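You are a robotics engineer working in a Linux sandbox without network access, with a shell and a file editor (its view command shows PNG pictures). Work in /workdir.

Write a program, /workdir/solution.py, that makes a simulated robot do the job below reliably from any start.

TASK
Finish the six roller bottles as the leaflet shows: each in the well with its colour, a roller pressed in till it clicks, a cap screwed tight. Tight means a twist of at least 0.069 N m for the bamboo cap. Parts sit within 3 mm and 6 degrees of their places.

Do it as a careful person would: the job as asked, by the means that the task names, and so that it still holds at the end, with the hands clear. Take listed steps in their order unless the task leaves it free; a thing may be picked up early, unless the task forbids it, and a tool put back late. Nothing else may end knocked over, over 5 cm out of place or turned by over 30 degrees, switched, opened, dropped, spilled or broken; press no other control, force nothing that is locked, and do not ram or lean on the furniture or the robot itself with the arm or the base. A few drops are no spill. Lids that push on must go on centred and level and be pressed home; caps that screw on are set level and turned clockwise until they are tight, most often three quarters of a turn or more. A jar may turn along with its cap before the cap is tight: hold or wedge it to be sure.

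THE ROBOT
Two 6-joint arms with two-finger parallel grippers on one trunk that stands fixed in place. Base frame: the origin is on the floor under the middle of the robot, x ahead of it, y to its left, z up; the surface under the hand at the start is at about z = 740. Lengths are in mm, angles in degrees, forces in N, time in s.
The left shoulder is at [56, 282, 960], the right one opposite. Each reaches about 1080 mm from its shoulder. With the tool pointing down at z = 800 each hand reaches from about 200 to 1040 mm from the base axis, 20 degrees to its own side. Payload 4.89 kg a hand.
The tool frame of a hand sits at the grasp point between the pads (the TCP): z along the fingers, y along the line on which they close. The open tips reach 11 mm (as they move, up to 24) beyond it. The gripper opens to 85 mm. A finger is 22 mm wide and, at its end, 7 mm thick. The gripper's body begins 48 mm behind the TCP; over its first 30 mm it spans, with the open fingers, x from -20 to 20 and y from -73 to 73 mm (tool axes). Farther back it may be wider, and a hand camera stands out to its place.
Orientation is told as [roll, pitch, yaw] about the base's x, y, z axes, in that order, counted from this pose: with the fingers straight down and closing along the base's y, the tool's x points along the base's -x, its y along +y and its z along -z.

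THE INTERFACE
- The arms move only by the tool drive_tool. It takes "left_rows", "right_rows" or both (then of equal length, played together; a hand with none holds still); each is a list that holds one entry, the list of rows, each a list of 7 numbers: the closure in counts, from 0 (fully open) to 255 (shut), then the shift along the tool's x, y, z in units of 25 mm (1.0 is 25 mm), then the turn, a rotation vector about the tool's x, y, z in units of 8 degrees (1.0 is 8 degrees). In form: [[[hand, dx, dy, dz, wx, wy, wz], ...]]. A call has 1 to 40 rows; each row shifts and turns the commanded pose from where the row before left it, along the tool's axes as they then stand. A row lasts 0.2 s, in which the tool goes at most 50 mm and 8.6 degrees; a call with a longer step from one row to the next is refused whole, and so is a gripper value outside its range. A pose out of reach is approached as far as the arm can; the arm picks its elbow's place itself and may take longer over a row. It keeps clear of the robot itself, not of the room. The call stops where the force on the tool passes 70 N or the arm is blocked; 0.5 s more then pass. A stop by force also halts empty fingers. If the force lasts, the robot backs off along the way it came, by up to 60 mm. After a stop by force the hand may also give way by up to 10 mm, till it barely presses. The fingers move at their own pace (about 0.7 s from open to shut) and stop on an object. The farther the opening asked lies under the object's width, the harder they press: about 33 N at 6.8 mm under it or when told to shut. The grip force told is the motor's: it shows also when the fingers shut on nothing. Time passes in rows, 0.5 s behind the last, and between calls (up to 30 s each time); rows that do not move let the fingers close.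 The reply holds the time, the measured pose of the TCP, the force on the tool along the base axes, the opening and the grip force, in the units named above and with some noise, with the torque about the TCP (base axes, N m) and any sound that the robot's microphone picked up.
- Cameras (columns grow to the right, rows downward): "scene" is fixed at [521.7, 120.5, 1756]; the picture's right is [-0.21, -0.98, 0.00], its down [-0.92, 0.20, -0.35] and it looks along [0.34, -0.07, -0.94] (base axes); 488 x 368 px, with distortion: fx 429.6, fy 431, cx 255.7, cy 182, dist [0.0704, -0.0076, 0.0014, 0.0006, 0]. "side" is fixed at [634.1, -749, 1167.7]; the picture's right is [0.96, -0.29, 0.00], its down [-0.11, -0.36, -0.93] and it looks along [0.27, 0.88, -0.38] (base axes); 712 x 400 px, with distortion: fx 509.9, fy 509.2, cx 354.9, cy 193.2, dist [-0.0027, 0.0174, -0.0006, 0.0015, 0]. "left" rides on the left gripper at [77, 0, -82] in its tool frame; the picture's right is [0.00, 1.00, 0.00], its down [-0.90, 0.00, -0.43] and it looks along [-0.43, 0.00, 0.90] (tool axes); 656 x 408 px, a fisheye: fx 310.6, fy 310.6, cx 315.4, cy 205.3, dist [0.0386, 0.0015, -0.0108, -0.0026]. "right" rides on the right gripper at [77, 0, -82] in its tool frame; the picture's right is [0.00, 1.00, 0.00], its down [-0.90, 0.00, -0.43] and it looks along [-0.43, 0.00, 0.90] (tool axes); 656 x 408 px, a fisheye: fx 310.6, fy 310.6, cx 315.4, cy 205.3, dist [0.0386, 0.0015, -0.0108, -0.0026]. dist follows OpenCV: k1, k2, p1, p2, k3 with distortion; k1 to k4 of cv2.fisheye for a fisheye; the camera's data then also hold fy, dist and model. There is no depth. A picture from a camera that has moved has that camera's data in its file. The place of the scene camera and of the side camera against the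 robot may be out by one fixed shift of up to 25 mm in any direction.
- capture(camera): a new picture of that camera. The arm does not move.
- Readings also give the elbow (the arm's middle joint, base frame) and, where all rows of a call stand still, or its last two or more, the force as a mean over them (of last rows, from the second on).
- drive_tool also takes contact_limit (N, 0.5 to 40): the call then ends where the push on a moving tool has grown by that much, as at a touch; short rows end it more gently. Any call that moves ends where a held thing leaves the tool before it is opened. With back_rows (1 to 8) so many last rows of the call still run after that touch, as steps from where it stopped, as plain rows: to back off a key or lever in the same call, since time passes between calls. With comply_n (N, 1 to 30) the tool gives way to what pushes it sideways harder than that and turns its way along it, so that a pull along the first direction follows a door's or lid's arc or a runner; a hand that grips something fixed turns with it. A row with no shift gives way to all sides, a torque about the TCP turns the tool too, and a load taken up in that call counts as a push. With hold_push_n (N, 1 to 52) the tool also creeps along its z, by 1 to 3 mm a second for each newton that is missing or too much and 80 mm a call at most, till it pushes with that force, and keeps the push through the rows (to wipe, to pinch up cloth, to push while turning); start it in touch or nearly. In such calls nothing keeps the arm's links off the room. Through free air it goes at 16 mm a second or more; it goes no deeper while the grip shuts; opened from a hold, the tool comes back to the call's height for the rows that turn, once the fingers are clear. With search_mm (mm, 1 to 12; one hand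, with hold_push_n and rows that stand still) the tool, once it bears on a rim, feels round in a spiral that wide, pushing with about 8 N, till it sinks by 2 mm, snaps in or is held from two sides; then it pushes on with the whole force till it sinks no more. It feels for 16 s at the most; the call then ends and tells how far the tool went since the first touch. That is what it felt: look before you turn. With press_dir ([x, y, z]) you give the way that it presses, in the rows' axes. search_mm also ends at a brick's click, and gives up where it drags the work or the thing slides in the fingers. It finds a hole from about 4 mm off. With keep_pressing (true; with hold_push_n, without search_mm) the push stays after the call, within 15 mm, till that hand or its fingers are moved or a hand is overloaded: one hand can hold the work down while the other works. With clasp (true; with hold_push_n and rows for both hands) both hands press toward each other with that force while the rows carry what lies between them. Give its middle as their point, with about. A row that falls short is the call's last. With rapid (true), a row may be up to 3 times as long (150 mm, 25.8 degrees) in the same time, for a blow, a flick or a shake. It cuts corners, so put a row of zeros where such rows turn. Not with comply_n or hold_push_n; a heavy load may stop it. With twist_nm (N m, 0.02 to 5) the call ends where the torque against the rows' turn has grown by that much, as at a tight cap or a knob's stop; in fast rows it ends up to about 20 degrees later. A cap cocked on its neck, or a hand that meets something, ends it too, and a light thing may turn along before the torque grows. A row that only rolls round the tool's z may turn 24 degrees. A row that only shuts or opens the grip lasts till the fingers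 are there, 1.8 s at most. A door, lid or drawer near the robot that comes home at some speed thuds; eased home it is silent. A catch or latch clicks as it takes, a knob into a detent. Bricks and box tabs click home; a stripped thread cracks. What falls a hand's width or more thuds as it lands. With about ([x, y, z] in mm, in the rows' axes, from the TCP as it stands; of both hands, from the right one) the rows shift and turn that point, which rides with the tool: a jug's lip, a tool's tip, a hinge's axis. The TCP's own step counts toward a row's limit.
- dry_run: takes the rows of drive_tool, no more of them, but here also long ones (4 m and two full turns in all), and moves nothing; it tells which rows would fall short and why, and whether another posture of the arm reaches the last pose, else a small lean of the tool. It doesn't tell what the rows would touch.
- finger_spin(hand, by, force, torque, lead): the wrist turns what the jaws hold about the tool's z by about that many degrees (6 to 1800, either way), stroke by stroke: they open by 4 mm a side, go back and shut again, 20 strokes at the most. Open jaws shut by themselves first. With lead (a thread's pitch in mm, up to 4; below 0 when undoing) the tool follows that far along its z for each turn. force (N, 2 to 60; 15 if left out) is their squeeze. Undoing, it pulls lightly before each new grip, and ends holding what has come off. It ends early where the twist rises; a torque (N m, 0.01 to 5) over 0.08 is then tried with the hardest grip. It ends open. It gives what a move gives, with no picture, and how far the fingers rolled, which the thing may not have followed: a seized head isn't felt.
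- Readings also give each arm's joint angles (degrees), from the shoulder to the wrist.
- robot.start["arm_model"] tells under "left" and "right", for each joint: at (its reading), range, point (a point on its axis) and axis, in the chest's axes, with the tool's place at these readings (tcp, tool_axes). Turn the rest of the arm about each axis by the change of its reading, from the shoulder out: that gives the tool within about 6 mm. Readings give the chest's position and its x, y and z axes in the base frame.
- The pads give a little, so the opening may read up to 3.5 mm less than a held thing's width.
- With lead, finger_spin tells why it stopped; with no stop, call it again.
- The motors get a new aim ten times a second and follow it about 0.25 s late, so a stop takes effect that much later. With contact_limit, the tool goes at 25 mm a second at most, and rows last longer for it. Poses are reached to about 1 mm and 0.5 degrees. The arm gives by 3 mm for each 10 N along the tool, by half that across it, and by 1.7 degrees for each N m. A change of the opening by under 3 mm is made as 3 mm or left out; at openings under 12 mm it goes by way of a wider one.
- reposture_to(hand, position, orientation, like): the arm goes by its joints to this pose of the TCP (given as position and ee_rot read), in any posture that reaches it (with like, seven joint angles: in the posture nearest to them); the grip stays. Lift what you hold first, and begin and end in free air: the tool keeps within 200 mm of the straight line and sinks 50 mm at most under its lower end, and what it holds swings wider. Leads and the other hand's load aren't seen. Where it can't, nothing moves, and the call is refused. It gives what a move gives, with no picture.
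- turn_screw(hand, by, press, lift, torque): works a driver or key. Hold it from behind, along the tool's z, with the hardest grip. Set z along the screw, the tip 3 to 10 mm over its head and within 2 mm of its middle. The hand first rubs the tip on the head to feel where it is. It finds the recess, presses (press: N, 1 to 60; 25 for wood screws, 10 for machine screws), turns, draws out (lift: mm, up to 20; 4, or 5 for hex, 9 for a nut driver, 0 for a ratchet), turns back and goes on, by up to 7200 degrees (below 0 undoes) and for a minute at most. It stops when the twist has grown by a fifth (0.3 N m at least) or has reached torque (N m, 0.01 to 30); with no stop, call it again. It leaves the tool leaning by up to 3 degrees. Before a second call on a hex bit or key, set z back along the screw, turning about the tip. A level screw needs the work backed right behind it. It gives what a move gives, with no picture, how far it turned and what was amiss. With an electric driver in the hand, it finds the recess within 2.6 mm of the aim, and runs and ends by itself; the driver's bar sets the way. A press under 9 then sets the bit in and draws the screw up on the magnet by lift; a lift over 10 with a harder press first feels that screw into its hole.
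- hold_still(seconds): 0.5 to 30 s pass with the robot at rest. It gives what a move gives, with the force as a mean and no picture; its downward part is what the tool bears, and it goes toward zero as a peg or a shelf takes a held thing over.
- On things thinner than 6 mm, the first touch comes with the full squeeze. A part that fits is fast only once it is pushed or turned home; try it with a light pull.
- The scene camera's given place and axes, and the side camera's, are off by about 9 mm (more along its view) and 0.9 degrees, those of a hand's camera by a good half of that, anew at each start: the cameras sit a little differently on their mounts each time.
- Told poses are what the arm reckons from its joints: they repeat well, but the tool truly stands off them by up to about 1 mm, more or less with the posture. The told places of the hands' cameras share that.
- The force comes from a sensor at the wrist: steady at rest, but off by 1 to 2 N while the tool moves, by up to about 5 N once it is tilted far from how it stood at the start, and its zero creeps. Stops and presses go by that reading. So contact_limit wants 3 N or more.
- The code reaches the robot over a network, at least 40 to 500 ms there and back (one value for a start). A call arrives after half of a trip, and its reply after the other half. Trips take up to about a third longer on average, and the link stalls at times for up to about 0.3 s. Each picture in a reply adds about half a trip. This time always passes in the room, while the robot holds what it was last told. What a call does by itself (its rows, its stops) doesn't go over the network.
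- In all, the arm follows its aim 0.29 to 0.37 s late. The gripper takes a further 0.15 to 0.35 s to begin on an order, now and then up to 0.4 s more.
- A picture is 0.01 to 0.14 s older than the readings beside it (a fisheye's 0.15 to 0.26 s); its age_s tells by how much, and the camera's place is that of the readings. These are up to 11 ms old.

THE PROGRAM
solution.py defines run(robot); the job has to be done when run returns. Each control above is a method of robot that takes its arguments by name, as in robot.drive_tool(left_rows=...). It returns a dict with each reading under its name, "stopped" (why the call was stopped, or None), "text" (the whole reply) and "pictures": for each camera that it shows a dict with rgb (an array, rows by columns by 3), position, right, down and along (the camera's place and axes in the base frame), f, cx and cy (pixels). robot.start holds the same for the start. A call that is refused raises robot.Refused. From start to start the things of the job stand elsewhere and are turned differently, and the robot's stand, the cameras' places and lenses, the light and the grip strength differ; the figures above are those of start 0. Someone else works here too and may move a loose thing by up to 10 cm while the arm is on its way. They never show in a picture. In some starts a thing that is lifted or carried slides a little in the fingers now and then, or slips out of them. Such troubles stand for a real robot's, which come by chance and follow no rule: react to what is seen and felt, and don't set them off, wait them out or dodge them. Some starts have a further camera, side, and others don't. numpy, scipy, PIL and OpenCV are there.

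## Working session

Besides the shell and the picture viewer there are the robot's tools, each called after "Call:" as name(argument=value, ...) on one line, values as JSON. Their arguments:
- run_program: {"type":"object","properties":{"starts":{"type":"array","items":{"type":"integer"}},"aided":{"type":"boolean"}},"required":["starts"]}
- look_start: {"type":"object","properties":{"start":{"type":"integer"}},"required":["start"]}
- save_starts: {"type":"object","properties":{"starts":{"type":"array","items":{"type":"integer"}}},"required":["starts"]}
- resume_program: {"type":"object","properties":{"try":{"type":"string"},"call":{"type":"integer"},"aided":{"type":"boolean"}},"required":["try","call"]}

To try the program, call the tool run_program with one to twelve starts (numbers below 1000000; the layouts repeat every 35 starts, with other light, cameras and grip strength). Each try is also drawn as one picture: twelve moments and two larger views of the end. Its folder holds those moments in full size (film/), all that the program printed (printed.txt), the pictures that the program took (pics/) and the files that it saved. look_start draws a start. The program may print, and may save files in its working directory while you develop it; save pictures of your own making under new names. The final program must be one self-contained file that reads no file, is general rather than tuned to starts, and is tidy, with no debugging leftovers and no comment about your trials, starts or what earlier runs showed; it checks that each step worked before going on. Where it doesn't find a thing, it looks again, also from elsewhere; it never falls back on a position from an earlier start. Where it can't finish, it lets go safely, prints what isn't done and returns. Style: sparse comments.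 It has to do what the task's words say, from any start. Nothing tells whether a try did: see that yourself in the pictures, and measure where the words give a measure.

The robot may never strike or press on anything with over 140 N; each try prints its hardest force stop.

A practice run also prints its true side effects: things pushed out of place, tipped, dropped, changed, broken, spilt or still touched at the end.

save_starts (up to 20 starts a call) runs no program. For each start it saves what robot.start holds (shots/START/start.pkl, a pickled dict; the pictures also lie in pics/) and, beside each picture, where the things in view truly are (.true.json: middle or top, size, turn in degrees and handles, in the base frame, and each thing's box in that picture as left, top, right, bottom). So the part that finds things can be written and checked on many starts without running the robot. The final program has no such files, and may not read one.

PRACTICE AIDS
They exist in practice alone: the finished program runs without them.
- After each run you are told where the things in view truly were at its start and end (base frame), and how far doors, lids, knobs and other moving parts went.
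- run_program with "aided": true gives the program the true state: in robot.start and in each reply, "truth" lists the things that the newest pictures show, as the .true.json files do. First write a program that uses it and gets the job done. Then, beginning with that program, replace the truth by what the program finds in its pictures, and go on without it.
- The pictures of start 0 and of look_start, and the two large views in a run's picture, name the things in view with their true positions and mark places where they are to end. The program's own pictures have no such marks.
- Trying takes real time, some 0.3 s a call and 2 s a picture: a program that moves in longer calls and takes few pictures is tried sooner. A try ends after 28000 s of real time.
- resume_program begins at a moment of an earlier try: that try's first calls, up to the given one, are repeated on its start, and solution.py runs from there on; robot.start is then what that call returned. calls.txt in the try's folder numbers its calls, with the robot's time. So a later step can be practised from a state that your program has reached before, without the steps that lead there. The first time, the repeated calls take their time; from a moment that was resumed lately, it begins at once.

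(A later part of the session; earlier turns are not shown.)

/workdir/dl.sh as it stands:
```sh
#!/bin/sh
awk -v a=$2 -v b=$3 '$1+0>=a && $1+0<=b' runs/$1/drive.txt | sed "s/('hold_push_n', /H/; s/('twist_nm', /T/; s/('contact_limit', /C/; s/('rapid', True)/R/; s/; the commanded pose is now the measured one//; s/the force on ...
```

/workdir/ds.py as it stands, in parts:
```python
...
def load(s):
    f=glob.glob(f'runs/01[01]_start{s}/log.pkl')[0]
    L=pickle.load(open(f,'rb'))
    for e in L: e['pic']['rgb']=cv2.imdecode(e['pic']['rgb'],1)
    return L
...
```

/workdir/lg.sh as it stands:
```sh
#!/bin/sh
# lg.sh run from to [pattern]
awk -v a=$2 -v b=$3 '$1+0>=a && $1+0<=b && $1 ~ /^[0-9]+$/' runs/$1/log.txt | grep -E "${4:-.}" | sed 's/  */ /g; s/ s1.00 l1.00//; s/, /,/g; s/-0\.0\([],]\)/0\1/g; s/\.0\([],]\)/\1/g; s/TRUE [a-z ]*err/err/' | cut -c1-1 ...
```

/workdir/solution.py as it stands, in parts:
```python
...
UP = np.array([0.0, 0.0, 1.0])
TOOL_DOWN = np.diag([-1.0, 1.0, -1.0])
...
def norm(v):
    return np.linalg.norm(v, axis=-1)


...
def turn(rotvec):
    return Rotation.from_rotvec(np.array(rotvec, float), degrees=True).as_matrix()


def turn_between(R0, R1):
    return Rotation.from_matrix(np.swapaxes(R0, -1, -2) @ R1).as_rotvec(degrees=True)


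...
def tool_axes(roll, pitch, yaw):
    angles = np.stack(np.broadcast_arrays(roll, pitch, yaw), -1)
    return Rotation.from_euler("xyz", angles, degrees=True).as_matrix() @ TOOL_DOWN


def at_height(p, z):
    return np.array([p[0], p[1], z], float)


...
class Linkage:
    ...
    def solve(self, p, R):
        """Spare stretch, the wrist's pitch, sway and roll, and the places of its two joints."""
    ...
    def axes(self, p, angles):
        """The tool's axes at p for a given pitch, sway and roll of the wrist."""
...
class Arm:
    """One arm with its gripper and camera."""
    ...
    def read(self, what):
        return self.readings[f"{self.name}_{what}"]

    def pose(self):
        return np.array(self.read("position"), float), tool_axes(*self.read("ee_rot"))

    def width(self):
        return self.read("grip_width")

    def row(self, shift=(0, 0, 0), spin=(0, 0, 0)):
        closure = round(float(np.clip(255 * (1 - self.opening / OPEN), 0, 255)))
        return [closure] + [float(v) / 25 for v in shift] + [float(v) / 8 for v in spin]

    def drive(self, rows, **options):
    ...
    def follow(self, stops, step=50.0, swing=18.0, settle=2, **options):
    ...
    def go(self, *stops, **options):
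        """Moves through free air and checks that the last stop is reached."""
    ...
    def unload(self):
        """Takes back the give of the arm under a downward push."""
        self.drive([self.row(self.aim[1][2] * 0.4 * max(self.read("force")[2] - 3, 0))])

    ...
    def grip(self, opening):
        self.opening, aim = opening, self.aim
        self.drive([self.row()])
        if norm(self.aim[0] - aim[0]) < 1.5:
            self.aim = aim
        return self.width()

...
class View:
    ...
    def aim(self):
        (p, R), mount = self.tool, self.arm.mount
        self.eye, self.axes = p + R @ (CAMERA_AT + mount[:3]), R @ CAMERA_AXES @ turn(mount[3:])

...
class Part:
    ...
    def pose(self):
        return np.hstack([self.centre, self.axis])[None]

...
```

View /workdir/v/a.png

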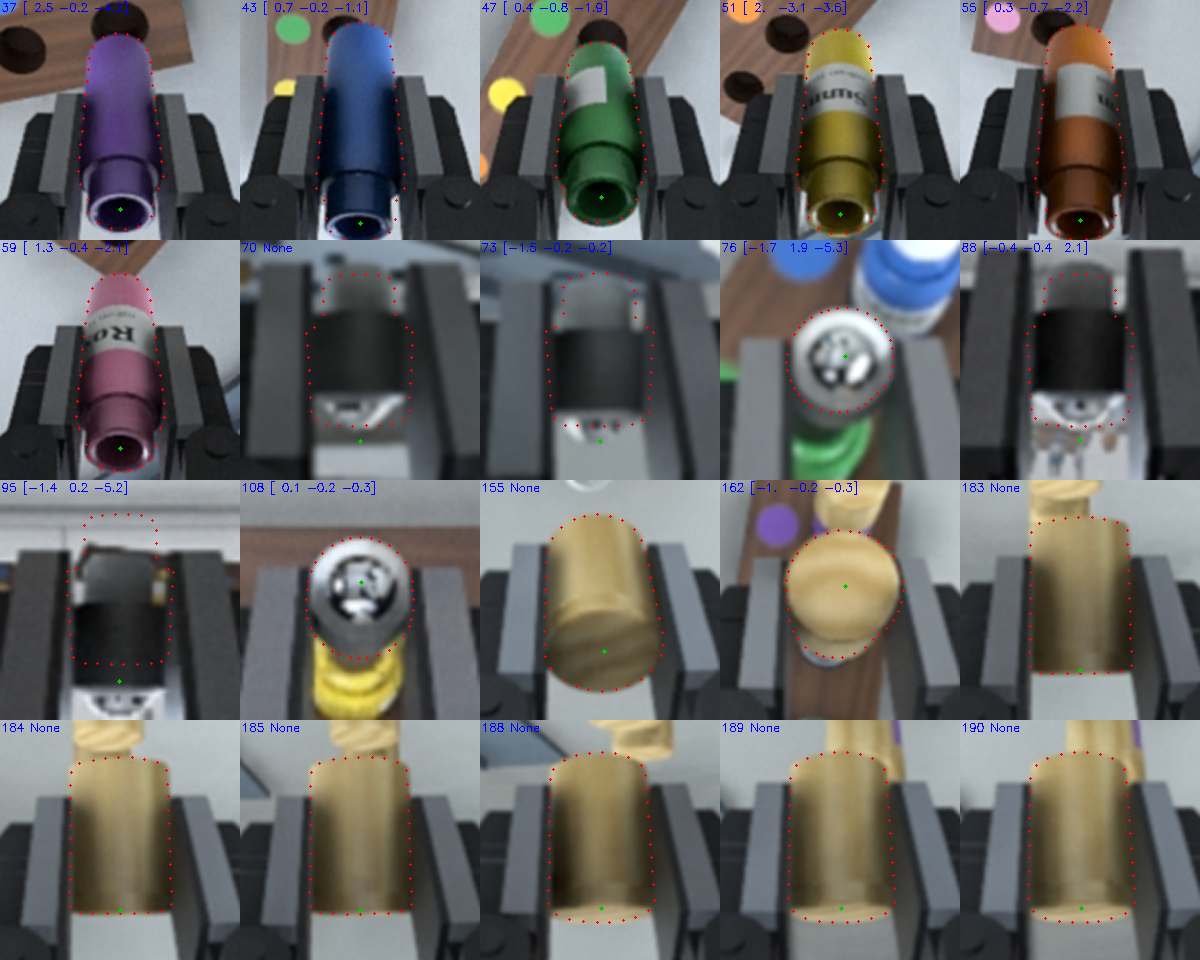

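```bash
cd /workdir && ./dl.sh 012_start0 632 636; ./lg.sh 012_start0 1190 2057 '!!|=inspect|pick|=check|=push|=track|set_down' | grep -v -E "track_block v[0-9]* F" | head -60
```

```text
632 r n7 [R] [636.3,-252.2,817.1] [0.3,0.0,-65.1] [-0.5,1.1,-0.5] [-0.15,-0.05,0.0] 33.2  
633 r n2 [] [637.3,-252.2,799.6] [0.3,0.0,-65.1] [-0.2,1.2,0.1] [-0.17,-0.02,0.0] 33.2  
634 r n13 [C4)] [637.1,-252.0,770.5] [0.3,0.0,-65.1] [-0.1,1.4,-0.3] [-0.21,-0.01,-0.01] 33.2  
635 r n1 [] [637.1,-251.9,770.5] [0.0,-0.4,-65.1] [0.0,1.2,-0.3] [-0.18,0.01,0.0] 0.0  
636 r n1 [] [637.1,-251.9,770.5] [0.0,-0.4,-65.1] [0.0,1.1,-0.4] [-0.16,0.02,0.0] 8.0  
1216 !! screw_cap the cap did not get tight
1222 =inspect <cap [863.1,-154.4,758.7] ax[-0.15,0.98,-0.11] s0.49 l0.08> v172 err[-1.9,1.6,0.7] tilt90
1222 pick <cap [863.1,-154.4,758.7] ax[-0.15,0.98,-0.11] s0.49 l0.08> G(m6.1 right [865.1,-167.3,781.7] R[0,-7,99] o27 b3.3 d0)
1227 =pick <cap [-9.7,0,24.5] ax[-0.97,0,0.23]> 20.00
1233 =set_down <cap [609.7,-270,752.4] ax[1,0,0] s0.20 l1.00>
1237 =inspect <cap [609.6,-268.6,749.5] ax[1,0.02,-0.06] s0.37 l0.04> v174 err[-0.4,0.4,-0.5] tilt90
1237 pick <cap [609.6,-268.6,749.5] ax[1,0.02,-0.06] s0.37 l0.04> G(m7.5 right [604.5,-268.7,765.6] R[0,0,1] o33 b8.6 d0)
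1242 =pick <cap [-5.5,0,15.5] ax[-1,0,0.06]> 20.40
1248 =set_down <cap [610,-270.2,750.5] ax[1,0,0.01] s0.20 l1.00>
1252 =inspect <cap [609.8,-270.7,750.6] ax[0.99,0.03,-0.15] s0.38 l0.04> v176 err[-0.2,0.3,0.6] tilt90
1252 pick <cap [609.8,-270.7,750.6] ax[0.99,0.03,-0.15] s0.38 l0.04> G(m7.3 right [598.1,-271,768] R[0,-25,2] o33 b7.7 d0)
1257 =pick <cap [-3.1,0,20.2] ax[-0.83,0,0.55]> 20.40
1263 =set_down <cap [609.8,-270.2,752.5] ax[1,0,0] s0.20 l1.00>
1267 =inspect <cap [611.2,-270.3,749.4] ax[1,0,-0.07] s0.38 l0.05> v178 err[0.2,0.7,-0.6] tilt90
1267 pick <cap [611.2,-270.3,749.4] ax[1,0,-0.07] s0.38 l0.05> G(m7.1 right [615.4,-270.3,768] R[0,25,0] o33 b5.9 d0)
1272 =pick <cap [-3.8,0,18.7] ax[-0.93,0,-0.36]> 20.40
1277 =set_down <cap [610,-270.1,750.3] ax[1,0,0] s0.20 l1.00>
1281 =inspect <cap [609.8,-273.2,751.3] ax[0.98,0.01,-0.21] s0.37 l0.06> v180 err[-0.2,-0.2,1.3] tilt90
1281 pick <cap [609.8,-273.2,751.3] ax[0.98,0.01,-0.21] s0.37 l0.06> G(m6.8 right [605.4,-272.3,766.1] R[0,3,169] o39 b10.4 d0)
1286 =pick <cap [3.9,0,15.5] ax[0.96,0,0.26]> 20.00
1292 =set_down <cap [609.9,-269.9,754.2] ax[-1,0,0] s0.20 l1.00>
1292 !! fetch the cap could not be taken the right way round
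1298 =inspect <cap [889.5,-285.3,757.8] ax[0.13,-0.99,0.06] s0.47 l0.12> v182 
1298 pick <cap [889.5,-285.3,757.8] ax[0.13,-0.99,0.06] s0.47 l0.12> G(m8.3 right [891.4,-300,774.8] R[0,41,-83] o33 b6.3 d1)
1303 =pick <cap [-0.3,0,23.2] ax[-0.71,0,-0.71]> 20.40
1305 =check_held v183 <cap [-5.8,0,28.4] ax[-0.67,0,-0.74]> 
1310 =push 8 [626.9,66,856.1]
1314 =check_held v184 <cap [-5.8,0,28.5] ax[-0.67,0,-0.75]> 
1319 =push 8 [625.8,66.1,854]
1323 =check_held v185 <cap [-5.8,0,28.4] ax[-0.66,0,-0.75]> 
1328 =push 8 [623.3,66.9,853.7]
1330 !! mount the cap did not go in
1336 =set_down <cap [579.7,-160,749.5] ax[0.97,0.25,0] s0.20 l1.00>
1340 =inspect <cap [575.6,-160.6,751.4] ax[0.95,0.24,-0.19] s0.36 l0.04> v187 
1340 pick <cap [575.6,-160.6,751.4] ax[0.95,0.24,-0.19] s0.36 l0.04> G(m8.2 right [590.5,-156.8,764.1] R[0,56,14] o33 b6.8 d1)
1345 =pick <cap [-1.8,0,19.6] ax[-0.71,0,-0.71]> 20.40
1347 =check_held v188 <cap [-6.5,0,25.2] ax[-0.46,0,-0.89]> 
1352 =push 8 [621.8,73,854.6]
1356 =check_held v189 <cap [-6.7,0,24.9] ax[-0.46,0,-0.89]> 
1361 =push 8 [623,72,854.6]
1364 =check_held v190 <cap [-6.7,0,24.9] ax[-0.46,0,-0.89]> 
1369 =push 8 [622,72.5,856.9]
1371 !! mount the cap did not go in
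1377 =set_down <cap [570,-159.8,754.1] ax[0,0,1] s0.20 l1.00>
1381 =inspect <cap [935.7,-328.7,750.5] ax[1,-0.09,0] s0.37 l0.06> v192 err[-1.3,0.3,0.5] tilt90
1381 pick <cap [935.7,-328.7,750.5] ax[1,-0.09,0] s0.37 l0.06> G(m7.5 right [939.5,-329.1,765.8] R[0,0,-5] o33 b9.0 d0)
1386 =pick <cap [3.7,0,15.8] ax[-1,0,0]> 20.00
1392 =set_down <cap [570.2,-360.3,750.5] ax[0.99,-0.13,0] s0.20 l1.00>
1396 =inspect <cap [570.7,-360.3,749.1] ax[0.99,-0.14,-0.06] s0.39 l0.04> v194 err[-0.3,0.7,-0.9] tilt90
1396 pick <cap [570.7,-360.3,749.1] ax[0.99,-0.14,-0.06] s0.39 l0.04> G(m8.2 right [582,-361.9,765.7] R[0,48,-8] o33 b5.5 d1)
1401 =pick <cap [-4.2,0,19.2] ax[-0.71,0,-0.71]> 20.00
1403 =check_held v195 <cap [-4.5,0,22.7] ax[-0.69,0,-0.73]> err[-0.6,4.2,-0.3] tilt3
1408 =push 8 [627.1,70,831.7]
1454 !! screw_cap the cap did not get tight
1502 !! screw_cap the cap did not get tight
1550 !! screw_cap the cap did not get tight
1598 !! screw_cap the cap did not get tight
1646 !! screw_cap the cap did not get tight
1652 =inspect <cap [563,-161.3,753.8] ax[0.06,0.04,1] s0.33 l0.10> v201 
1652 pick <cap [563,-161.3,753.8] ax[0.06,0.04,1] s0.33 l0.10> G(m9.4 right [563.9,-160.8,768.7] R[0,0,31] o33 b11.0 d1)
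```

```bash
cd /workdir && ./lg.sh 012_start12 326 560 '!!|=calib|=locate|track_block|seat_bottle|=push|^[0-9]* inspect <roller' | head -48;  ./dl.sh 012_start12 143 157
```

```text
 326 =track_block v109 None
 328 =track_block v110 F(571.9,95.9,89.6)
 328 =locate_block F(571.9,95.9,89.6)
 334 =push 8 [566.6,94,796]
 338 !! seat_bottle the green bottle does not stand in its well
 348 seat_bottle 2
 356 !! pick the green bottle is not in the fingers
 366 seat_bottle 3
 436 !! fetch the yellow bottle could not be taken the right way round
 438 seat_bottle 3
 449 =track_block v134 F(574.7,99.8,89.8)
 454 =push 8 [580.6,134.4,819.7]
 458 !! seat_bottle the yellow bottle does not stand in its well
 468 seat_bottle 3
 479 =track_block v142 None
 481 =track_block v143 None
 483 =track_block v144 F(578.6,108.9,85.2)
 485 =track_block v145 None
 485 !! locate_block the block was not found
 492 seat_bottle 3
 503 =track_block v148 F(583.3,147.9,87.1)
 508 =push 8 [578.5,170.2,796]
 512 seat_bottle 4
 523 =track_block v152 F(582.1,149,87.4)
 528 =push 8 [576.3,208.5,791.4]
 532 seat_bottle 5
 543 =track_block v156 None
 545 =track_block v157 F(582,148.7,87.3)
 545 =locate_block F(582,148.7,87.3)
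 555 =track_block v159 F(582.4,149,87.7)
 555 =locate_block F(582.4,149,87.7)
144 l n4 [] [570.5,93.0,834.6] [0.0,-43.3,-82.4] [-0.8,-1.5,0.3] [0.24,-0.07,0.13] 19.4  
145 l n11 [C4)] [570.9,93.2,824.4] [0.0,-43.3,-82.4] [-0.5,-1.3,0.3] [0.17,-0.03,0.1] 19.4 stopped in row 7: CONTACT; the commanded pose now lies on the row's line, as far along as the tool got 
146 l n7 [C4)] [570.8,93.3,824.4] [0.0,-43.3,-82.4] [-0.5,-0.6,0.5] [0.13,-0.07,0.11] 19.4 stopped in row 3: CONTACT; the commanded pose now lies on the row's line, as far along as the tool got 
147 l n8 [H8), ('search_mm', 4)] [571.1,93.3,823.9] [-0.2,-43.5,-82.8] [-4.2,0.4,8.0] [0.01,0.03,0.07] 19.4  
148 l n1 [] [570.9,93.0,823.8] [0.0,-43.6,-82.4] [-1.2,0.1,3.9] [0.03,-0.01,0.05] 19.4  
149 l n6 [] [571.4,91.9,885.7] [-0.1,-43.5,-82.4] [-0.4,-1.1,-0.5] [0.13,-0.05,0.07] 19.4  
150 l n3 [R] [564.7,91.5,885.6] [0.1,-43.1,-67.9] [0.0,-0.9,0.3] [0.16,0.02,0.07] 19.4  
152 l n5 [] [561.4,89.9,833.0] [-0.1,-38.3,-67.3] [0.4,-0.7,0.1] [0.12,0.06,0.02] 19.4  
153 l n11 [C4)] [562.0,90.0,827.2] [-0.1,-38.3,-67.3] [0.1,-0.7,0.0] [0.11,0.0,0.06] 19.4 stopped in row 5: CONTACT; the commanded pose now lies on the row's line, as far along as the tool got 
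154 l n9 [C4)] [561.7,90.4,827.1] [0.1,-38.6,-67.5] [0.3,-0.7,0.4] [0.1,0.01,0.03] 19.4 stopped in row 2: CONTACT; the commanded pose now lies on the row's line, as far along as the tool got 
155 l n8 [H8),: it sank and bears again, or is held from two sides 
156 l n1 [] [557.6,88.3,808.9] [-0.2,-38.4,-67.4] [0.2,-1.1,0.1] [0.15,0.02,0.05] 19.4  
157 l n1 [] [557.6,88.3,808.9] [-0.2,-38.4,-67.4] [0.2,-1.3,-0.2] [0.14,0.02,0.05] 29.5  
```

```bash
cd /workdir && grep -n "184.3" runs/009_start0/calls.txt | cut -c1-100; cat > src/x1.py <<'E'

def run(robot):
    arm = Arm(robot, 'right', dict(robot.start))
    def tr(r): return [(t['name'][:6], t['centre'], t.get('turn') or t.get('yaw'), t['tilt']) for t in r.get('truth') or [] if t['centre'][0] < 620 and -30 < t['centre'][1] < 130]
    def show(tag, r): print(tag, arm.pose()[0], round(arm.links.solve(*arm.pose())[1][2]), arm.read('force'), arm.read('wrist_torque'), (r['stopped'] or '')[:18], str(tr(r)).replace('.0', '').replace(' ', ''))
    foot = np.array([587.3, 60, 755.]); p = at_height(foot, 835)
    R = arm.links.axes(p, [0, 0, -150]); arm.opening = 28
    arm.follow([(arm.aim[0] + 20 * UP, arm.aim[1])])
    arm.go((p, R)); arm.grip(0)
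    r = arm.drive([arm.row()] * 3 + [arm.row(spin=UP * 24)] * 12, hold_push_n=12); show('run', r); arm.unload(); arm.grip(28)
    for tilt, push in ((0, 12), (3, 12), (5, 12), (7, 12), (9, 12), (7, 5)):
        arm.go((p, R)); arm.grip(0)
        Q = turn([-tilt, 0, 0])
        r = arm.follow([(foot + Q @ (p - foot), Q @ R)], swing=4); show(f'tilt {tilt} {push}', r)
        r = arm.drive([arm.row()] * 4 + [arm.row(spin=UP * 8)] * 5, hold_push_n=push); show('  plain', r)
        for tw in (0.1, 0.15, 0.22):
            a0 = arm.links.solve(*arm.pose())[1][2]
            r = arm.drive([arm.row()] * 4 + [arm.row(spin=UP * 8)] * 6, hold_push_n=push, twist_nm=tw)
            print('   ', tw, bool(r['stopped']), round(arm.links.solve(*arm.pose())[1][2] - a0), arm.read('wrist_torque')[2])
            if not r['stopped']: break
        show('  end', r)
        arm.unload(); arm.grip(34)
E
cat src/[a-i]_*.py src/x1.py > solution.py
```

```text
97:97 184.3 s drive_tool
```

Call:
resume_program(try="009_start0", call=97, aided=true)

```text
start 0: the program ran to its end; ended at 305 s after 57 calls; force stops 0; side effects: none; picture: runs/013_start0/film.png
truly, at the start (base frame, mm): bottle block middle [855.0, 126.0, 752.0], turned -19.0 degrees; purple roller bottle middle [885.0, 331.0, 780.0], turned 93.0 degrees; blue roller bottle middle [983.0, 301.0, 780.0], turned 77.0 degrees; green roller bottle middle [987.0, 493.0, 780.0], turned -130.0 degrees; yellow roller bottle middle [873.0, 258.0, 772.0], turned -92.0 degrees; orange roller bottle middle [969.0, 409.0, 780.0], turned 159.0 degrees; pink roller bottle middle [924.0, 283.0, 780.0], turned 11.0 degrees; steel roller middle [664.0, -104.0, 747.0], turned -166.0 degrees; bamboo cap middle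 [864.0, -156.0, 758.0], turned 7.0 degrees; steel roller middle [694.0, -222.0, 747.0], turned 106.0 degrees; bamboo cap middle [812.0, -110.0, 758.0], turned -1.0 degrees; steel roller middle [806.0, -35.0, 747.0], turned 66.0 degrees; bamboo cap middle [937.0, -329.0, 750.0], turned -96.0 degrees; steel roller middle [1070.0, -187.0, 747.0], turned -159.0 degrees; bamboo cap middle [981.0, -243.0, 758.0], turned 114.0 degrees; steel roller middle [872.0, -229.0, 755.0], turned 84.0 degrees
truly, at the end (base frame, mm): bottle block middle [584.0, 84.0, 752.0], turned -94.0 degrees; purple roller bottle middle [885.0, 331.0, 780.0], turned 93.0 degrees; blue roller bottle middle [983.0, 301.0, 780.0], turned 77.0 degrees; green roller bottle middle [987.0, 493.0, 780.0], turned -130.0 degrees; yellow roller bottle middle [590.0, 63.0, 778.0], turned -73.0 degrees; orange roller bottle middle [969.0, 409.0, 780.0], turned 159.0 degrees; pink roller bottle middle [924.0, 283.0, 780.0], turned 11.0 degrees; steel roller middle [590.0, 63.0, 814.0], turned 31.0 degrees; bamboo cap middle [590.0, 63.0, 815.0], turned -60.0 degrees; steel roller middle [694.0, -222.0, 747.0], turned 106.0 degrees; bamboo cap middle [812.0, -110.0, 758.0], turned -1.0 degrees; steel roller middle [806.0, -35.0, 747.0], turned 66.0 degrees; bamboo cap middle [937.0, -329.0, 750.0], turned -96.0 degrees; steel roller middle [1070.0, -187.0, 747.0], turned -159.0 degrees; bamboo cap middle [981.0, -243.0, 758.0], turned 114.0 degrees; steel roller middle [872.0, -229.0, 755.0], turned 84.0 degrees
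,[588,62,814],-68,2),('bamboo',[588,62,816],-150,2)]
tilt 5 12 [587.2  67.3 835.6] -148 [0.8, -0.2, 2.1] [-0.15, 0.05, -0.01]  [('bottle',[581,80,752],-90,0),('yellow',[588,62,779],-171,5),('steel',[587,65,815],-68,5),('bamboo',[587,65,816],-150,5)]
  plain [587.7  67.1 835.5] -108 [0.5, -0.9, 10.8] [-0.15, 0.02, 0.02]  [('bottle',[581,80,752],-90,0),('yellow',[588,62,779],149,5),('steel',[588,65,815],-107,5),('bamboo',[588,65,816],170,5)]
    0.1 True 17 -0.01
    0.15 False 48 0.03
  end [587.7  66.9 833.8] -43 [-1.1, -1.1, 8.2] [-0.07, 0.2, 0.03]  [('bottle',[581,80,752],-90,0),('yellow',[588,62,779],98,4),('steel',[588,65,815],-158,4),('bamboo',[588,65,816],117,4)]
tilt 7 12 [586.7  69.9 835.2] -147 [-0.2, 0.3, 2.7] [0.15, 0.0, 0.04]  [('bottle',[581,82,752],-90,0),('yellow',[588,64,779],98,6),('steel',[588,67,815],-158,6),('bamboo',[588,68,816],117,6)]
  plain [587.6  68.6 832.2] -107 [-0.8, -2.9, 9.8] [0.06, 0.03, 0.13]  [('bottle',[581,82,752],-90,0),('yellow',[588,64,779],94,5),('steel',[588,67,815],-163,5),('bamboo',[588,67,816],106,6)]
    0.1 False 48 0.03
  end [587.   69.  830.1] -59 [-2.0, -0.6, 13.6] [-0.16, 0.17, 0.03]  [('bottle',[581,82,752],-90,0),('yellow',[588,63,779],63,5),('steel',[588,66,815],166,5),('bamboo',[588,67,816],75,5)]
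tilt 9 12 [587.7  72.3 834.7] -146 [0.8, -1.6, 3.4] [0.44, -0.03, -0.08]  [('bottle',[581,83,753],-89,0),('yellow',[588,66,780],63,6),('steel',[588,69,815],167,6),('bamboo',[588,70,817],75,7)]
  plain [588.1  71.9 830.9] -107 [-0.5, -1.1, 9.3] [0.2, 0.0, 0.21]  [('bottle',[581,83,752],-89,0),('yellow',[588,66,779],55,6),('steel',[588,70,815],159,6),('bamboo',[588,70,816],67,7)]
    0.1 False 48 0.02
  end [587.4  71.3 828.2] -59 [-1.6, 1.0, 12.2] [-0.13, 0.2, 0.02]  [('bottle',[581,83,752],-89,0),('yellow',[588,65,779],33,5),('steel',[588,69,815],136,5),('bamboo',[588,69,816],45,5)]
tilt 7 5 [587.5  70.  835.6] -147 [-0.5, -0.2, 0.1] [-0.04, -0.11, 0.01]  [('bottle',[581,81,752],-90,0),('yellow',[588,64,779],34,6),('steel',[588,67,815],138,6),('bamboo',[588,68,816],46,6)]
  plain [587.9  70.  835.5] -108 [-0.9, 0.8, 3.5] [0.16, -0.12, 0.07]  [('bottle',[584,83,752],-94,0),('yellow',[589,65,779],-3,5),('steel',[588,68,815],100,5),('bamboo',[588,68,816],9,6)]
    0.1 True 18 -0.02
    0.15 True 3 -0.04
    0.22 False 47 0.02
  end [587.9  70.3 835.3] -39 [-2.5, -0.7, 5.2] [0.03, 0.11, 0.02]  [('bottle',[584,84,752],-94,0),('yellow',[589,65,779],-73,5),('steel',[589,68,815],31,5),('bamboo',[589,69,816],-60,5)]
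```

```bash
cd /workdir && head -12 runs/013_start0/printed.txt | cut -c1-230
```

```text
run [587.8  60.5 832.9] 138 [-1.5, 0.1, 12.1] [-0.04, 0.18, 0.07]  [('bottle',[581,80,752],-90,0),('yellow',[588,61,778],14,0),('steel',[588,61,814],117,0),('bamboo',[588,61,815],35,0)]
tilt 0 12 [586.9  60.5 835.5] -150 [-0.2, 0.1, -0.1] [-0.04, -0.02, -0.01]  [('bottle',[581,80,752],-90,0),('yellow',[588,61,778],13,0),('steel',[588,61,814],117,0),('bamboo',[588,61,815],35,0)]
  plain [587.8  60.5 834. ] -110 [-0.8, -0.2, 11.3] [-0.13, 0.02, 0.04]  [('bottle',[581,80,752],-90,0),('yellow',[589,61,778],-17,0),('steel',[589,60,814],86,0),('bamboo',[589,60,815],4,0)]
    0.1 True 19 0.0
    0.15 False 48 0.09
  end [588.1  61.  833.8] -43 [-2.7, -1.2, 12.6] [-0.21, 0.18, 0.09]  [('bottle',[581,80,752],-90,0),('yellow',[589,61,778],-83,0),('steel',[589,61,814],21,0),('bamboo',[589,61,815],-62,0)]
tilt 3 12 [586.5  64.2 835.6] -149 [0.3, 0.2, 0.2] [-0.02, 0.06, -0.01]  [('bottle',[581,80,752],-90,0),('yellow',[588,61,779],-83,3),('steel',[588,63,815],20,3),('bamboo',[588,63,816],-62,3)]
  plain [587.8  64.6 834.7] -109 [-0.4, -1.6, 12.4] [-0.24, 0.05, 0.03]  [('bottle',[581,80,752],-90,0),('yellow',[588,61,778],-123,2),('steel',[589,63,814],-20,2),('bamboo',[589,63,816],-102,2)]
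    0.1 False 48 0.01
  end [587.4  64.3 834.5] -61 [-1.5, -1.5, 11.0] [-0.16, 0.15, 0.01]  [('bottle',[581,80,752],-90,0),('yellow',[588,61,778],-171,2),('steel',[588,62,814],-68,2),('bamboo',[588,62,816],-150,2)]
tilt 5 12 [587.2  67.3 835.6] -148 [0.8, -0.2, 2.1] [-0.15, 0.05, -0.01]  [('bottle',[581,80,752],-90,0),('yellow',[588,62,779],-171,5),('steel',[587,65,815],-68,5),('bamboo',[587,65,816],-150,5)]
  plain [587.7  67.1 835.5] -108 [0.5, -0.9, 10.8] [-0.15, 0.02, 0.02]  [('bottle',[581,80,752],-90,0),('yellow',[588,62,779],149,5),('steel',[588,65,815],-107,5),('bamboo',[588,65,816],170,5)]
```

```bash
cd /workdir
cat > src/x1.py <<'E'

def run(robot):
    rd = dict(robot.start); arm = Arm(robot, 'right', rd); h = Arm(robot, 'left', rd)
    def tr(r): return [(t['name'][:6], t['centre'], t.get('turn') or t.get('yaw'), t['tilt']) for t in r.get('truth') or [] if t['centre'][0] < 620 and -30 < t['centre'][1] < 130 and t['name'][0] != 's']
    def show(tag, r, arm=arm): print(tag, arm.pose()[0], round(arm.links.solve(*arm.pose())[1][2]), arm.read('force'), arm.read('wrist_torque'), arm.width(), (r['stopped'] or '')[:70], str(tr(r)).replace('.0', '').replace(' ', ''))
    foot = np.array([587.3, 60, 755.]); p = at_height(foot, 835)
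    R = arm.links.axes(p, [0, 0, -150]); arm.opening = 28
    arm.follow([(arm.aim[0] + 20 * UP, arm.aim[1])])
    arm.go((p, R)); arm.grip(0)
    r = arm.drive([arm.row()] * 3 + [arm.row(spin=UP * 24)] * 3, hold_push_n=10); show('run', r); arm.unload(); arm.grip(28)
    R = tool_axes(0, 0, 205); print(arm.links.solve(p, R)[1], arm.links.solve(p, tool_axes(0, 0, 25))[1])
    R = tool_axes(0, 0, 25)
    arm.go((p, R))
    for yaw, pitch in ((0, -52), (180, 52)):
        H = tool_axes(0, pitch, yaw); q = at_height(foot, 782) - 15 * H[:, 2]; print(H[:, 2].round(2), H[:, 0].round(2), h.links.solve(q, H)[:2])
    H = tool_axes(0, -52, 0)
    h.opening = 28
    h.go((np.array([480., 400, 950]), H)); show('h', rd, h)
    r = h.follow([(q + [-60, 0, 30], H)]); show('h near', r, h)
    r = h.follow([(q, H)], step=10); show('h in', r, h); print(q, r['text'][:300])
    h.grip(0); show('h grip', rd, h)
    for k in range(3):
        arm.grip(0); show('grip', rd)
        for tw in (0.2, 0.2):
            r = arm.drive([arm.row()] * 2 + [arm.row(spin=UP * 5)] * 5, twist_nm=tw); show(f' {tw}', r)
        arm.grip(28); arm.go((p, R))
    h.grip(28); r = h.follow([(q + [-60, 0, 30], H)]); show('h out', r, h)
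E
cat src/[a-i]_*.py src/x1.py > solution.py
```

```text
(no output)
```

Call:
resume_program(try="009_start0", call=97, aided=true)

```text
start 0: the program crashed; ended at 204 s after 10 calls; force stops 0; side effects: none; picture: runs/014_start0/film.png
truly, at the start (base frame, mm): bottle block middle [855.0, 126.0, 752.0], turned -19.0 degrees; purple roller bottle middle [885.0, 331.0, 780.0], turned 93.0 degrees; blue roller bottle middle [983.0, 301.0, 780.0], turned 77.0 degrees; green roller bottle middle [987.0, 493.0, 780.0], turned -130.0 degrees; yellow roller bottle middle [873.0, 258.0, 772.0], turned -92.0 degrees; orange roller bottle middle [969.0, 409.0, 780.0], turned 159.0 degrees; pink roller bottle middle [924.0, 283.0, 780.0], turned 11.0 degrees; steel roller middle [664.0, -104.0, 747.0], turned -166.0 degrees; bamboo cap middle [864.0, -156.0, 758.0], turned 7.0 degrees; steel roller middle [694.0, -222.0, 747.0], turned 106.0 degrees; bamboo cap middle [812.0, -110.0, 758.0], turned -1.0 degrees; steel roller middle [806.0, -35.0, 747.0], turned 66.0 degrees; bamboo cap middle [937.0, -329.0, 750.0], turned -96.0 degrees; steel roller middle [1070.0, -187.0, 747.0], turned -159.0 degrees; bamboo cap middle [981.0, -243.0, 758.0], turned 114.0 degrees; steel roller middle [872.0, -229.0, 755.0], turned 84.0 degrees
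truly, at the end (base frame, mm): bottle block middle [581.0, 80.0, 752.0], turned -90.0 degrees; purple roller bottle middle [885.0, 331.0, 780.0], turned 93.0 degrees; blue roller bottle middle [983.0, 301.0, 780.0], turned 77.0 degrees; green roller bottle middle [987.0, 493.0, 780.0], turned -130.0 degrees; yellow roller bottle middle [589.0, 60.0, 778.0], turned -149.0 degrees; orange roller bottle middle [969.0, 409.0, 780.0], turned 159.0 degrees; pink roller bottle middle [924.0, 283.0, 780.0], turned 11.0 degrees; bamboo cap middle [589.0, 60.0, 816.0], turned -108.0 degrees; steel roller middle [694.0, -222.0, 747.0], turned 106.0 degrees; bamboo cap middle [812.0, -110.0, 758.0], turned -1.0 degrees; steel roller middle [806.0, -35.0, 747.0], turned 66.0 degrees; bamboo cap middle [937.0, -329.0, 750.0], turned -96.0 degrees; steel roller middle [1070.0, -187.0, 747.0], turned -159.0 degrees; bamboo cap middle [981.0, -243.0, 758.0], turned 114.0 degrees; steel roller middle [872.0, -229.0, 755.0], turned 84.0 degrees; bamboo cap middle [808.0, -150.0, 758.0], turned 2.0 degrees
run [587.9  60.5 835. ] -78 [0.1, 0.2, 9.9] [-0.06, 0.03, 0.0] 20.4  [('bottle',[581,80,752],-90,0),('yellow',[589,60,778],-149,0),('bamboo',[589,60,816],-108,0)]
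[   0.            0.         -173.52014218] [0.         0.         6.47985782]
[ 0.79  0.   -0.62] [-0.62  0.   -0.79] (np.float64(407.95182940361343), array([ 47.37736461,  24.6087302 , -20.96787803]))
[ 0.79 -0.   -0.62] [ 0.62 -0.    0.79] (np.float64(407.95182940361343), array([ 47.37736461,  24.6087302 , 159.03212197]))
Traceback (most recent call last):
  File "solution.py", line 1514, in run
    h.go((np.array([480., 400, 950]), H)); show('h', rd, h)
    ~~~~^^^^^^^^^^^^^^^^^^^^^^^^^^^^^^^^^
  File "solution.py", line 226, in go
    raise Setback(f"the {self.name} arm fell short")
<run_path>.Setback: the left arm fell short
```

```bash
cd /workdir && python - <<'E'
import pickle
s=pickle.load(open('shots/0/start.pkl','rb'))
for j in s['arm_model']['left']['joints'] if 'joints' in s['arm_model']['left'] else s['arm_model']['left']: print(j)
E
sed -i "s/    h.go((np.array(\[480., 400, 950\]), H)); show('h', rd, h)/    r = h.follow([(np.array([520., 250, 900]), H)]); show('h', r, h); print(r['text'][:400], h.read('joint angles'))/; s/    R = tool_axes(0, 0, 25)$/    R = arm.links.axes(p, [0, 0, -160])/" src/x1.py; cat src/[a-i]_*.py src/x1.py > solution.py
```

```text
at
range
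point
axis
slides
tcp
tool_axes
```

Call:
resume_program(try="009_start0", call=97, aided=true)

```text
start 0: the program ran to its end; ended at 240 s after 29 calls; force stops 0; side effects: none; picture: runs/015_start0/film.png
truly, at the start (base frame, mm): bottle block middle [855.0, 126.0, 752.0], turned -19.0 degrees; purple roller bottle middle [885.0, 331.0, 780.0], turned 93.0 degrees; blue roller bottle middle [983.0, 301.0, 780.0], turned 77.0 degrees; green roller bottle middle [987.0, 493.0, 780.0], turned -130.0 degrees; yellow roller bottle middle [873.0, 258.0, 772.0], turned -92.0 degrees; orange roller bottle middle [969.0, 409.0, 780.0], turned 159.0 degrees; pink roller bottle middle [924.0, 283.0, 780.0], turned 11.0 degrees; steel roller middle [664.0, -104.0, 747.0], turned -166.0 degrees; bamboo cap middle [864.0, -156.0, 758.0], turned 7.0 degrees; steel roller middle [694.0, -222.0, 747.0], turned 106.0 degrees; bamboo cap middle [812.0, -110.0, 758.0], turned -1.0 degrees; steel roller middle [806.0, -35.0, 747.0], turned 66.0 degrees; bamboo cap middle [937.0, -329.0, 750.0], turned -96.0 degrees; steel roller middle [1070.0, -187.0, 747.0], turned -159.0 degrees; bamboo cap middle [981.0, -243.0, 758.0], turned 114.0 degrees; steel roller middle [872.0, -229.0, 755.0], turned 84.0 degrees
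truly, at the end (base frame, mm): bottle block middle [581.0, 80.0, 752.0], turned -90.0 degrees; purple roller bottle middle [885.0, 331.0, 780.0], turned 93.0 degrees; blue roller bottle middle [983.0, 301.0, 780.0], turned 77.0 degrees; green roller bottle middle [987.0, 493.0, 780.0], turned -130.0 degrees; yellow roller bottle middle [588.0, 59.0, 778.0], turned -150.0 degrees; orange roller bottle middle [969.0, 409.0, 780.0], turned 159.0 degrees; pink roller bottle middle [924.0, 283.0, 780.0], turned 11.0 degrees; bamboo cap middle [588.0, 59.0, 815.0], turned -138.0 degrees; steel roller middle [694.0, -222.0, 747.0], turned 106.0 degrees; bamboo cap middle [812.0, -110.0, 758.0], turned -1.0 degrees; steel roller middle [806.0, -35.0, 747.0], turned 66.0 degrees; bamboo cap middle [937.0, -329.0, 750.0], turned -96.0 degrees; steel roller middle [1070.0, -187.0, 747.0], turned -159.0 degrees; bamboo cap middle [981.0, -243.0, 758.0], turned 114.0 degrees; steel roller middle [872.0, -229.0, 755.0], turned 84.0 degrees; bamboo cap middle [808.0, -150.0, 758.0], turned 2.0 degrees
149,0),('bamboo',[589,60,816],-107,0)]
[575.4798387   60.         791.23492213] time: 208.5
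left_position: [574.5, 59.9, 790.9]
left_ee_rot: [0.1, -52.2, 0.0]
left_force: [-1.7, 1.7, 0.9]
left_mean force: [-1.46, 1.48, 0.76]
left_wrist_torque: [-0.14, -0.1, -0.19]
left_grip_width: 27.6
left_grasp_force: 0.0
left_joint angles: [32.0, 47.3, 0.0, 120.1, 214.9, 114.9, 21.0]
left_el
h grip [575.6  59.7 790.7] -21 [-1.2, 2.1, 1.2] [-0.19, -0.03, -0.26] 19.6  [('bottle',[581,80,752],-90,0),('yellow',[589,60,778],-149,0),('bamboo',[589,59,816],-107,0)]
grip [586.9  59.6 835.2] -160 [0.7, -2.3, 0.5] [-0.01, 0.05, -0.01] 20.4  [('bottle',[581,80,752],-90,0),('yellow',[589,60,778],-149,0),('bamboo',[589,60,816],-107,0)]
 0.2 [586.9  59.6 835. ] -135 [0.7, 0.4, -0.2] [-0.04, 0.09, 0.14] 20.4  [('bottle',[581,80,752],-90,0),('yellow',[589,59,778],-149,0),('bamboo',[589,59,815],-131,0)]
 0.2 [587.  60. 835.] -110 [0.4, 1.2, 0.2] [-0.08, 0.08, 0.23] 20.4  [('bottle',[581,80,752],-90,0),('yellow',[589,59,778],-149,0),('bamboo',[589,59,815],-137,0)]
grip [587.8  59.9 835.9] -160 [0.4, -1.0, 0.3] [-0.06, 0.04, -0.02] 20.4  [('bottle',[581,80,752],-90,0),('yellow',[589,60,778],-149,0),('bamboo',[589,60,815],-136,0)]
 0.2 [587.1  59.7 835.6] -147 [0.3, 0.1, 0.4] [-0.03, 0.08, -0.1] 20.0 stopped in row 6 (right hand): the torque grew by the amount asked; th [('bottle',[581,80,752],-90,0),('yellow',[588,60,778],-149,0),('bamboo',[588,60,815],-137,0)]
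 0.2 [587.2  59.5 835.6] -144 [0.1, 0.9, 0.1] [-0.07, 0.0, -0.13] 20.0 stopped in row 5 (right hand): the torque grew by the amount asked; th [('bottle',[581,80,752],-90,0),('yellow',[588,59,778],-149,0),('bamboo',[588,59,815],-137,0)]
grip [587.1  59.4 834.6] -161 [0.2, -0.2, 0.6] [-0.05, -0.01, -0.01] 20.4  [('bottle',[581,80,752],-90,0),('yellow',[588,59,778],-150,0),('bamboo',[588,59,815],-137,0)]
 0.2 [587.4  59.5 834.6] -146 [-0.3, 0.4, 0.2] [-0.09, 0.06, -0.13] 20.0 stopped in row 7 (right hand): the torque grew by the amount asked; th [('bottle',[581,80,752],-90,0),('yellow',[588,59,778],-150,0),('bamboo',[588,59,815],-136,0)]
 0.2 [587.6  59.3 834.5] -142 [0.0, 0.3, 0.5] [-0.05, 0.01, -0.1] 20.0 stopped in row 5 (right hand): the torque grew by the amount asked; th [('bottle',[581,80,752],-90,0),('yellow',[588,59,778],-150,0),('bamboo',[588,59,815],-138,0)]
h out [515.4  61.5 821.2] -22 [-0.8, 1.8, 1.2] [-0.15, 0.03, -0.22] 28.4  [('bottle',[581,80,752],-90,0),('yellow',[588,59,778],-150,0),('bamboo',[588,59,815],-138,0)]
```

```bash
cd /workdir
python - <<'E'
import pickle
s=pickle.load(open('shots/0/start.pkl','rb'))
print(s['arm_model']['left']['range'], s['arm_model']['left']['at'])
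E
tail -3 runs/014_start0/calls.txt | cut -c1-300; sed -n 5,20p runs/015_start0/printed.txt | cut -c1-150; ./lg.sh 012_start12 560 900 '!!| inspect <' | awk '{$1=""; print}' | uniq | head -12 ; ./dl.sh 012_start12 570 580
```

```text
[[-170.0, 170.0], [-95.0, 112.0], [0.0, 0.0], [2.0, 164.0], [-66.0, 273.0], [-170.0, 170.0], [-175.0, 175.0]] [1.7, 4.14, 0.0, 100.32, 104.55, 90.03, 1.73]
105 200.8 s drive_tool
106 203.1 s drive_tool
107 204.1 s drive_tool
h [519.7 249.9 900.1] -5 [-0.9, 1.2, 0.7] [-0.12, -0.05, -0.17] 27.6  [('bottle',[581,80,752],-90,0),('yellow',[589,60,778],-149,0),('bamboo',[589,60,
time: 203.7
left_position: [519.7, 249.9, 900.1]
left_ee_rot: [0.2, -52.2, 0.0]
left_force: [-0.9, 1.2, 0.7]
left_mean force: [-1.31, 1.77, 1.69]
left_wrist_torque: [-0.12, -0.05, -0.17]
left_grip_width: 27.6
left_grasp_force: 0.1
left_joint angles: [7.5, 21.6, 0.0, 148.1, 221.6, 96.1, 4.6]
left_elbow: [214.1, 393.0, 1354.9]
right_position: [586.8, 59.8, 835.2]
right_ee_rot: [-0.1, 0.3, -168.8]
ri [7.5, 21.6, 0.0, 148.1, 221.6, 96.1, 4.6]
h near [515.2  60.  820.8] -24 [-1.1, 1.9, 1.0] [-0.16, -0.04, -0.23] 27.6  [('bottle',[581,80,752],-90,0),('yellow',[589,60,778],-149,0),('bamboo',[5
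h in [574.5  59.9 790.9] -21 [-1.7, 1.7, 0.9] [-0.14, -0.1, -0.19] 27.6  [('bottle',[581,80,752],-90,0),('yellow',[589,60,778],-149,0),('bamboo',[589,
 inspect <roller [354.8,702.1,747] ax[1,0,-0.07] s0.16 l0.00>
 !! inspect the roller is not where it was seen
 inspect <roller [382.9,203.4,747] ax[0.7,0.72,-0.07] s0.24 l0.01>
 !! inspect the roller is not where it was seen
 inspect <roller [226,133,747] ax[-0.73,0.68,-0.07] s0.18 l0.00>
 !! inspect the left arm fell short
 inspect <roller [168,37.4,732.3] ax[-0.08,0.99,-0.11] s0.23 l0.01>
 !! inspect the left arm fell short
 inspect <roller [168,37.4,732.3] ax[-0.08,0.99,-0.11] s0.23 l0.01>
 !! inspect the left arm fell short
 inspect <roller [168,37.4,732.3] ax[-0.08,0.99,-0.11] s0.23 l0.01>
 !! inspect the left arm fell short
570 l n3 [] [379.2,761.2,831.7] [3.5,16.5,55.9] [-0.2,-0.4,0.6] [0.09,-0.01,-0.03] 85.0  
571 l n12 [R] [389.5,191.6,830.1] [-5.0,-1.1,-38.3] [0.4,0.1,0.6] [0.0,0.08,-0.02] 85.0  
573 l n4 [R] [423.8,157.8,819.6] [-2.8,18.3,-45.9] [-0.3,-0.5,1.3] [0.04,-0.04,-0.04] 85.0  
575 l n3 [R] [407.4,185.7,804.3] [-11.5,24.8,-39.9] [0.6,0.0,1.5] [0.0,0.03,-0.02] 85.0  
577 l n4 [R] [355.0,129.2,822.5] [-3.7,16.1,-53.0] [0.3,-0.2,1.0] [-0.01,0.07,-0.04] 85.0  
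579 l n4 [R] [321.6,127.4,821.7] [13.6,6.1,-51.0] [0.8,-0.4,1.8] [0.0,0.16,0.01] 85.0  
```

```bash
cd /workdir && cat > src/x1.py <<'E'

def run(robot):
    rd = dict(robot.start); arm = Arm(robot, 'right', rd); h = Arm(robot, 'left', rd)
    park = np.array([480.0, 450, 1050]); h.go((park, TOOL_DOWN))
    H = tool_axes(0, -52, 0); arm.opening = h.opening = 28
    for x, y in ((550, 230), (590, 230), (670, 230), (550, 60), (550, -170), (670, -170)):
        p = np.array([x, y, 832.]); arm.go((p, arm.links.axes(p, [0, 0, -160])))
        q = at_height(p, 782) - 15 * H[:, 2]; out = []
        for stop, step in (((q + [-45, 0, 20], H), 50), ((q, H), 15), None), :
            pass
E
cat > src/x1.py <<'E'

def run(robot):
    rd = dict(robot.start); arm = Arm(robot, 'right', rd); h = Arm(robot, 'left', rd)
    park = np.array([480.0, 450, 1050]); h.go((park, TOOL_DOWN))
    H = tool_axes(0, -52, 0); arm.opening = h.opening = 28
    for x, y in ((550, 230), (590, 230), (670, 230), (550, 60), (550, -170), (670, -170)):
        p = np.array([x, y, 832.]); arm.follow([(p, arm.links.axes(p, [0, 0, -160]))])
        q = at_height(p, 782) - 15 * H[:, 2]; out = []
        for a, stop, step in ((h, (q + [-45, 0, 20], H), 50), (h, (q, H), 15), (arm, (p, arm.links.axes(p, [0, 0, -110])), 15), (h, (q + [-45, 0, 20], H), 50), (h, (park, TOOL_DOWN), 50)):
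            t = rd['time']; r = a.follow([stop], step=step)
            out.append(f"{norm(a.pose()[0] - stop[0]):.0f}/{norm(turn_between(a.pose()[1], stop[1])):.0f} t{rd['time'] - t:.1f} e{a.read('joint angles')[3]:.0f} {(r['stopped'] or '')[:60]}")
        print(x, y, out)
E
cat src/[a-i]_*.py src/x1.py > solution.py
```

```text
(no output)
```

Call:
run_program(starts=[0], aided=true)

```text
start 0: the program ran to its end; ended at 89 s after 37 calls; force stops 0; side effects: none; picture: runs/016_start0/film.png
truly, at the start (base frame, mm): bottle block middle [855.0, 126.0, 752.0], turned -19.0 degrees; purple roller bottle middle [885.0, 331.0, 780.0], turned 93.0 degrees; blue roller bottle middle [983.0, 301.0, 780.0], turned 77.0 degrees; green roller bottle middle [987.0, 493.0, 780.0], turned -130.0 degrees; yellow roller bottle middle [873.0, 258.0, 772.0], turned -92.0 degrees; orange roller bottle middle [969.0, 409.0, 780.0], turned 159.0 degrees; pink roller bottle middle [924.0, 283.0, 780.0], turned 11.0 degrees; steel roller middle [664.0, -104.0, 747.0], turned -166.0 degrees; bamboo cap middle [864.0, -156.0, 758.0], turned 7.0 degrees; steel roller middle [694.0, -222.0, 747.0], turned 106.0 degrees; bamboo cap middle [812.0, -110.0, 758.0], turned -1.0 degrees; steel roller middle [806.0, -35.0, 747.0], turned 66.0 degrees; bamboo cap middle [937.0, -329.0, 750.0], turned -96.0 degrees; steel roller middle [1070.0, -187.0, 747.0], turned -159.0 degrees; bamboo cap middle [981.0, -243.0, 758.0], turned 114.0 degrees; steel roller middle [872.0, -229.0, 755.0], turned 84.0 degrees
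truly, at the end (base frame, mm): bottle block middle [855.0, 126.0, 752.0], turned -19.0 degrees; purple roller bottle middle [885.0, 331.0, 780.0], turned 93.0 degrees; blue roller bottle middle [983.0, 301.0, 780.0], turned 77.0 degrees; green roller bottle middle [987.0, 493.0, 780.0], turned -130.0 degrees; yellow roller bottle middle [873.0, 258.0, 772.0], turned -92.0 degrees; orange roller bottle middle [969.0, 409.0, 780.0], turned 159.0 degrees; pink roller bottle middle [924.0, 283.0, 780.0], turned 11.0 degrees; steel roller middle [664.0, -104.0, 747.0], turned -166.0 degrees; bamboo cap middle [864.0, -156.0, 758.0], turned 7.0 degrees; steel roller middle [675.0, -136.0, 747.0], turned -52.0 degrees; bamboo cap middle [812.0, -110.0, 758.0], turned -1.0 degrees; steel roller middle [806.0, -35.0, 747.0], turned 66.0 degrees; bamboo cap middle [937.0, -329.0, 750.0], turned -96.0 degrees; steel roller middle [1070.0, -187.0, 747.0], turned -159.0 degrees; bamboo cap middle [981.0, -243.0, 758.0], turned 114.0 degrees; steel roller middle [872.0, -229.0, 755.0], turned 84.0 degrees
550 230 ['1/0 t2.9 e148 ', '1/0 t2.0 e141 ', '1/0 t1.8 e59 ', '0/0 t1.5 e148 ', '1/0 t2.8 e114 ']
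590 230 ['0/0 t2.8 e143 ', '1/0 t2.0 e136 ', '0/0 t1.9 e51 ', '1/0 t1.4 e143 ', '1/0 t2.8 e114 ']
670 230 ['1/0 t2.9 e132 ', '1/0 t2.0 e125 ', '1/0 t1.8 e30 ', '0/0 t1.4 e132 ', '1/0 t2.9 e114 ']
550 60 ['1/0 t3.2 e130 ', '0/0 t2.1 e124 ', '0/0 t1.8 e89 ', '0/0 t1.4 e130 ', '1/0 t3.3 e114 ']
550 -170 ['1/0 t4.2 e96 ', '0/0 t2.0 e92 ', '1/0 t1.9 e114 ', '1/0 t1.4 e96 ', '2/0 t4.2 e114 ']
670 -170 ['3/0 t4.3 e84 ', '0/0 t2.0 e78 ', '1/0 t1.9 e94 ', '0/0 t1.4 e84 ', '1/0 t4.2 e114 ']
```

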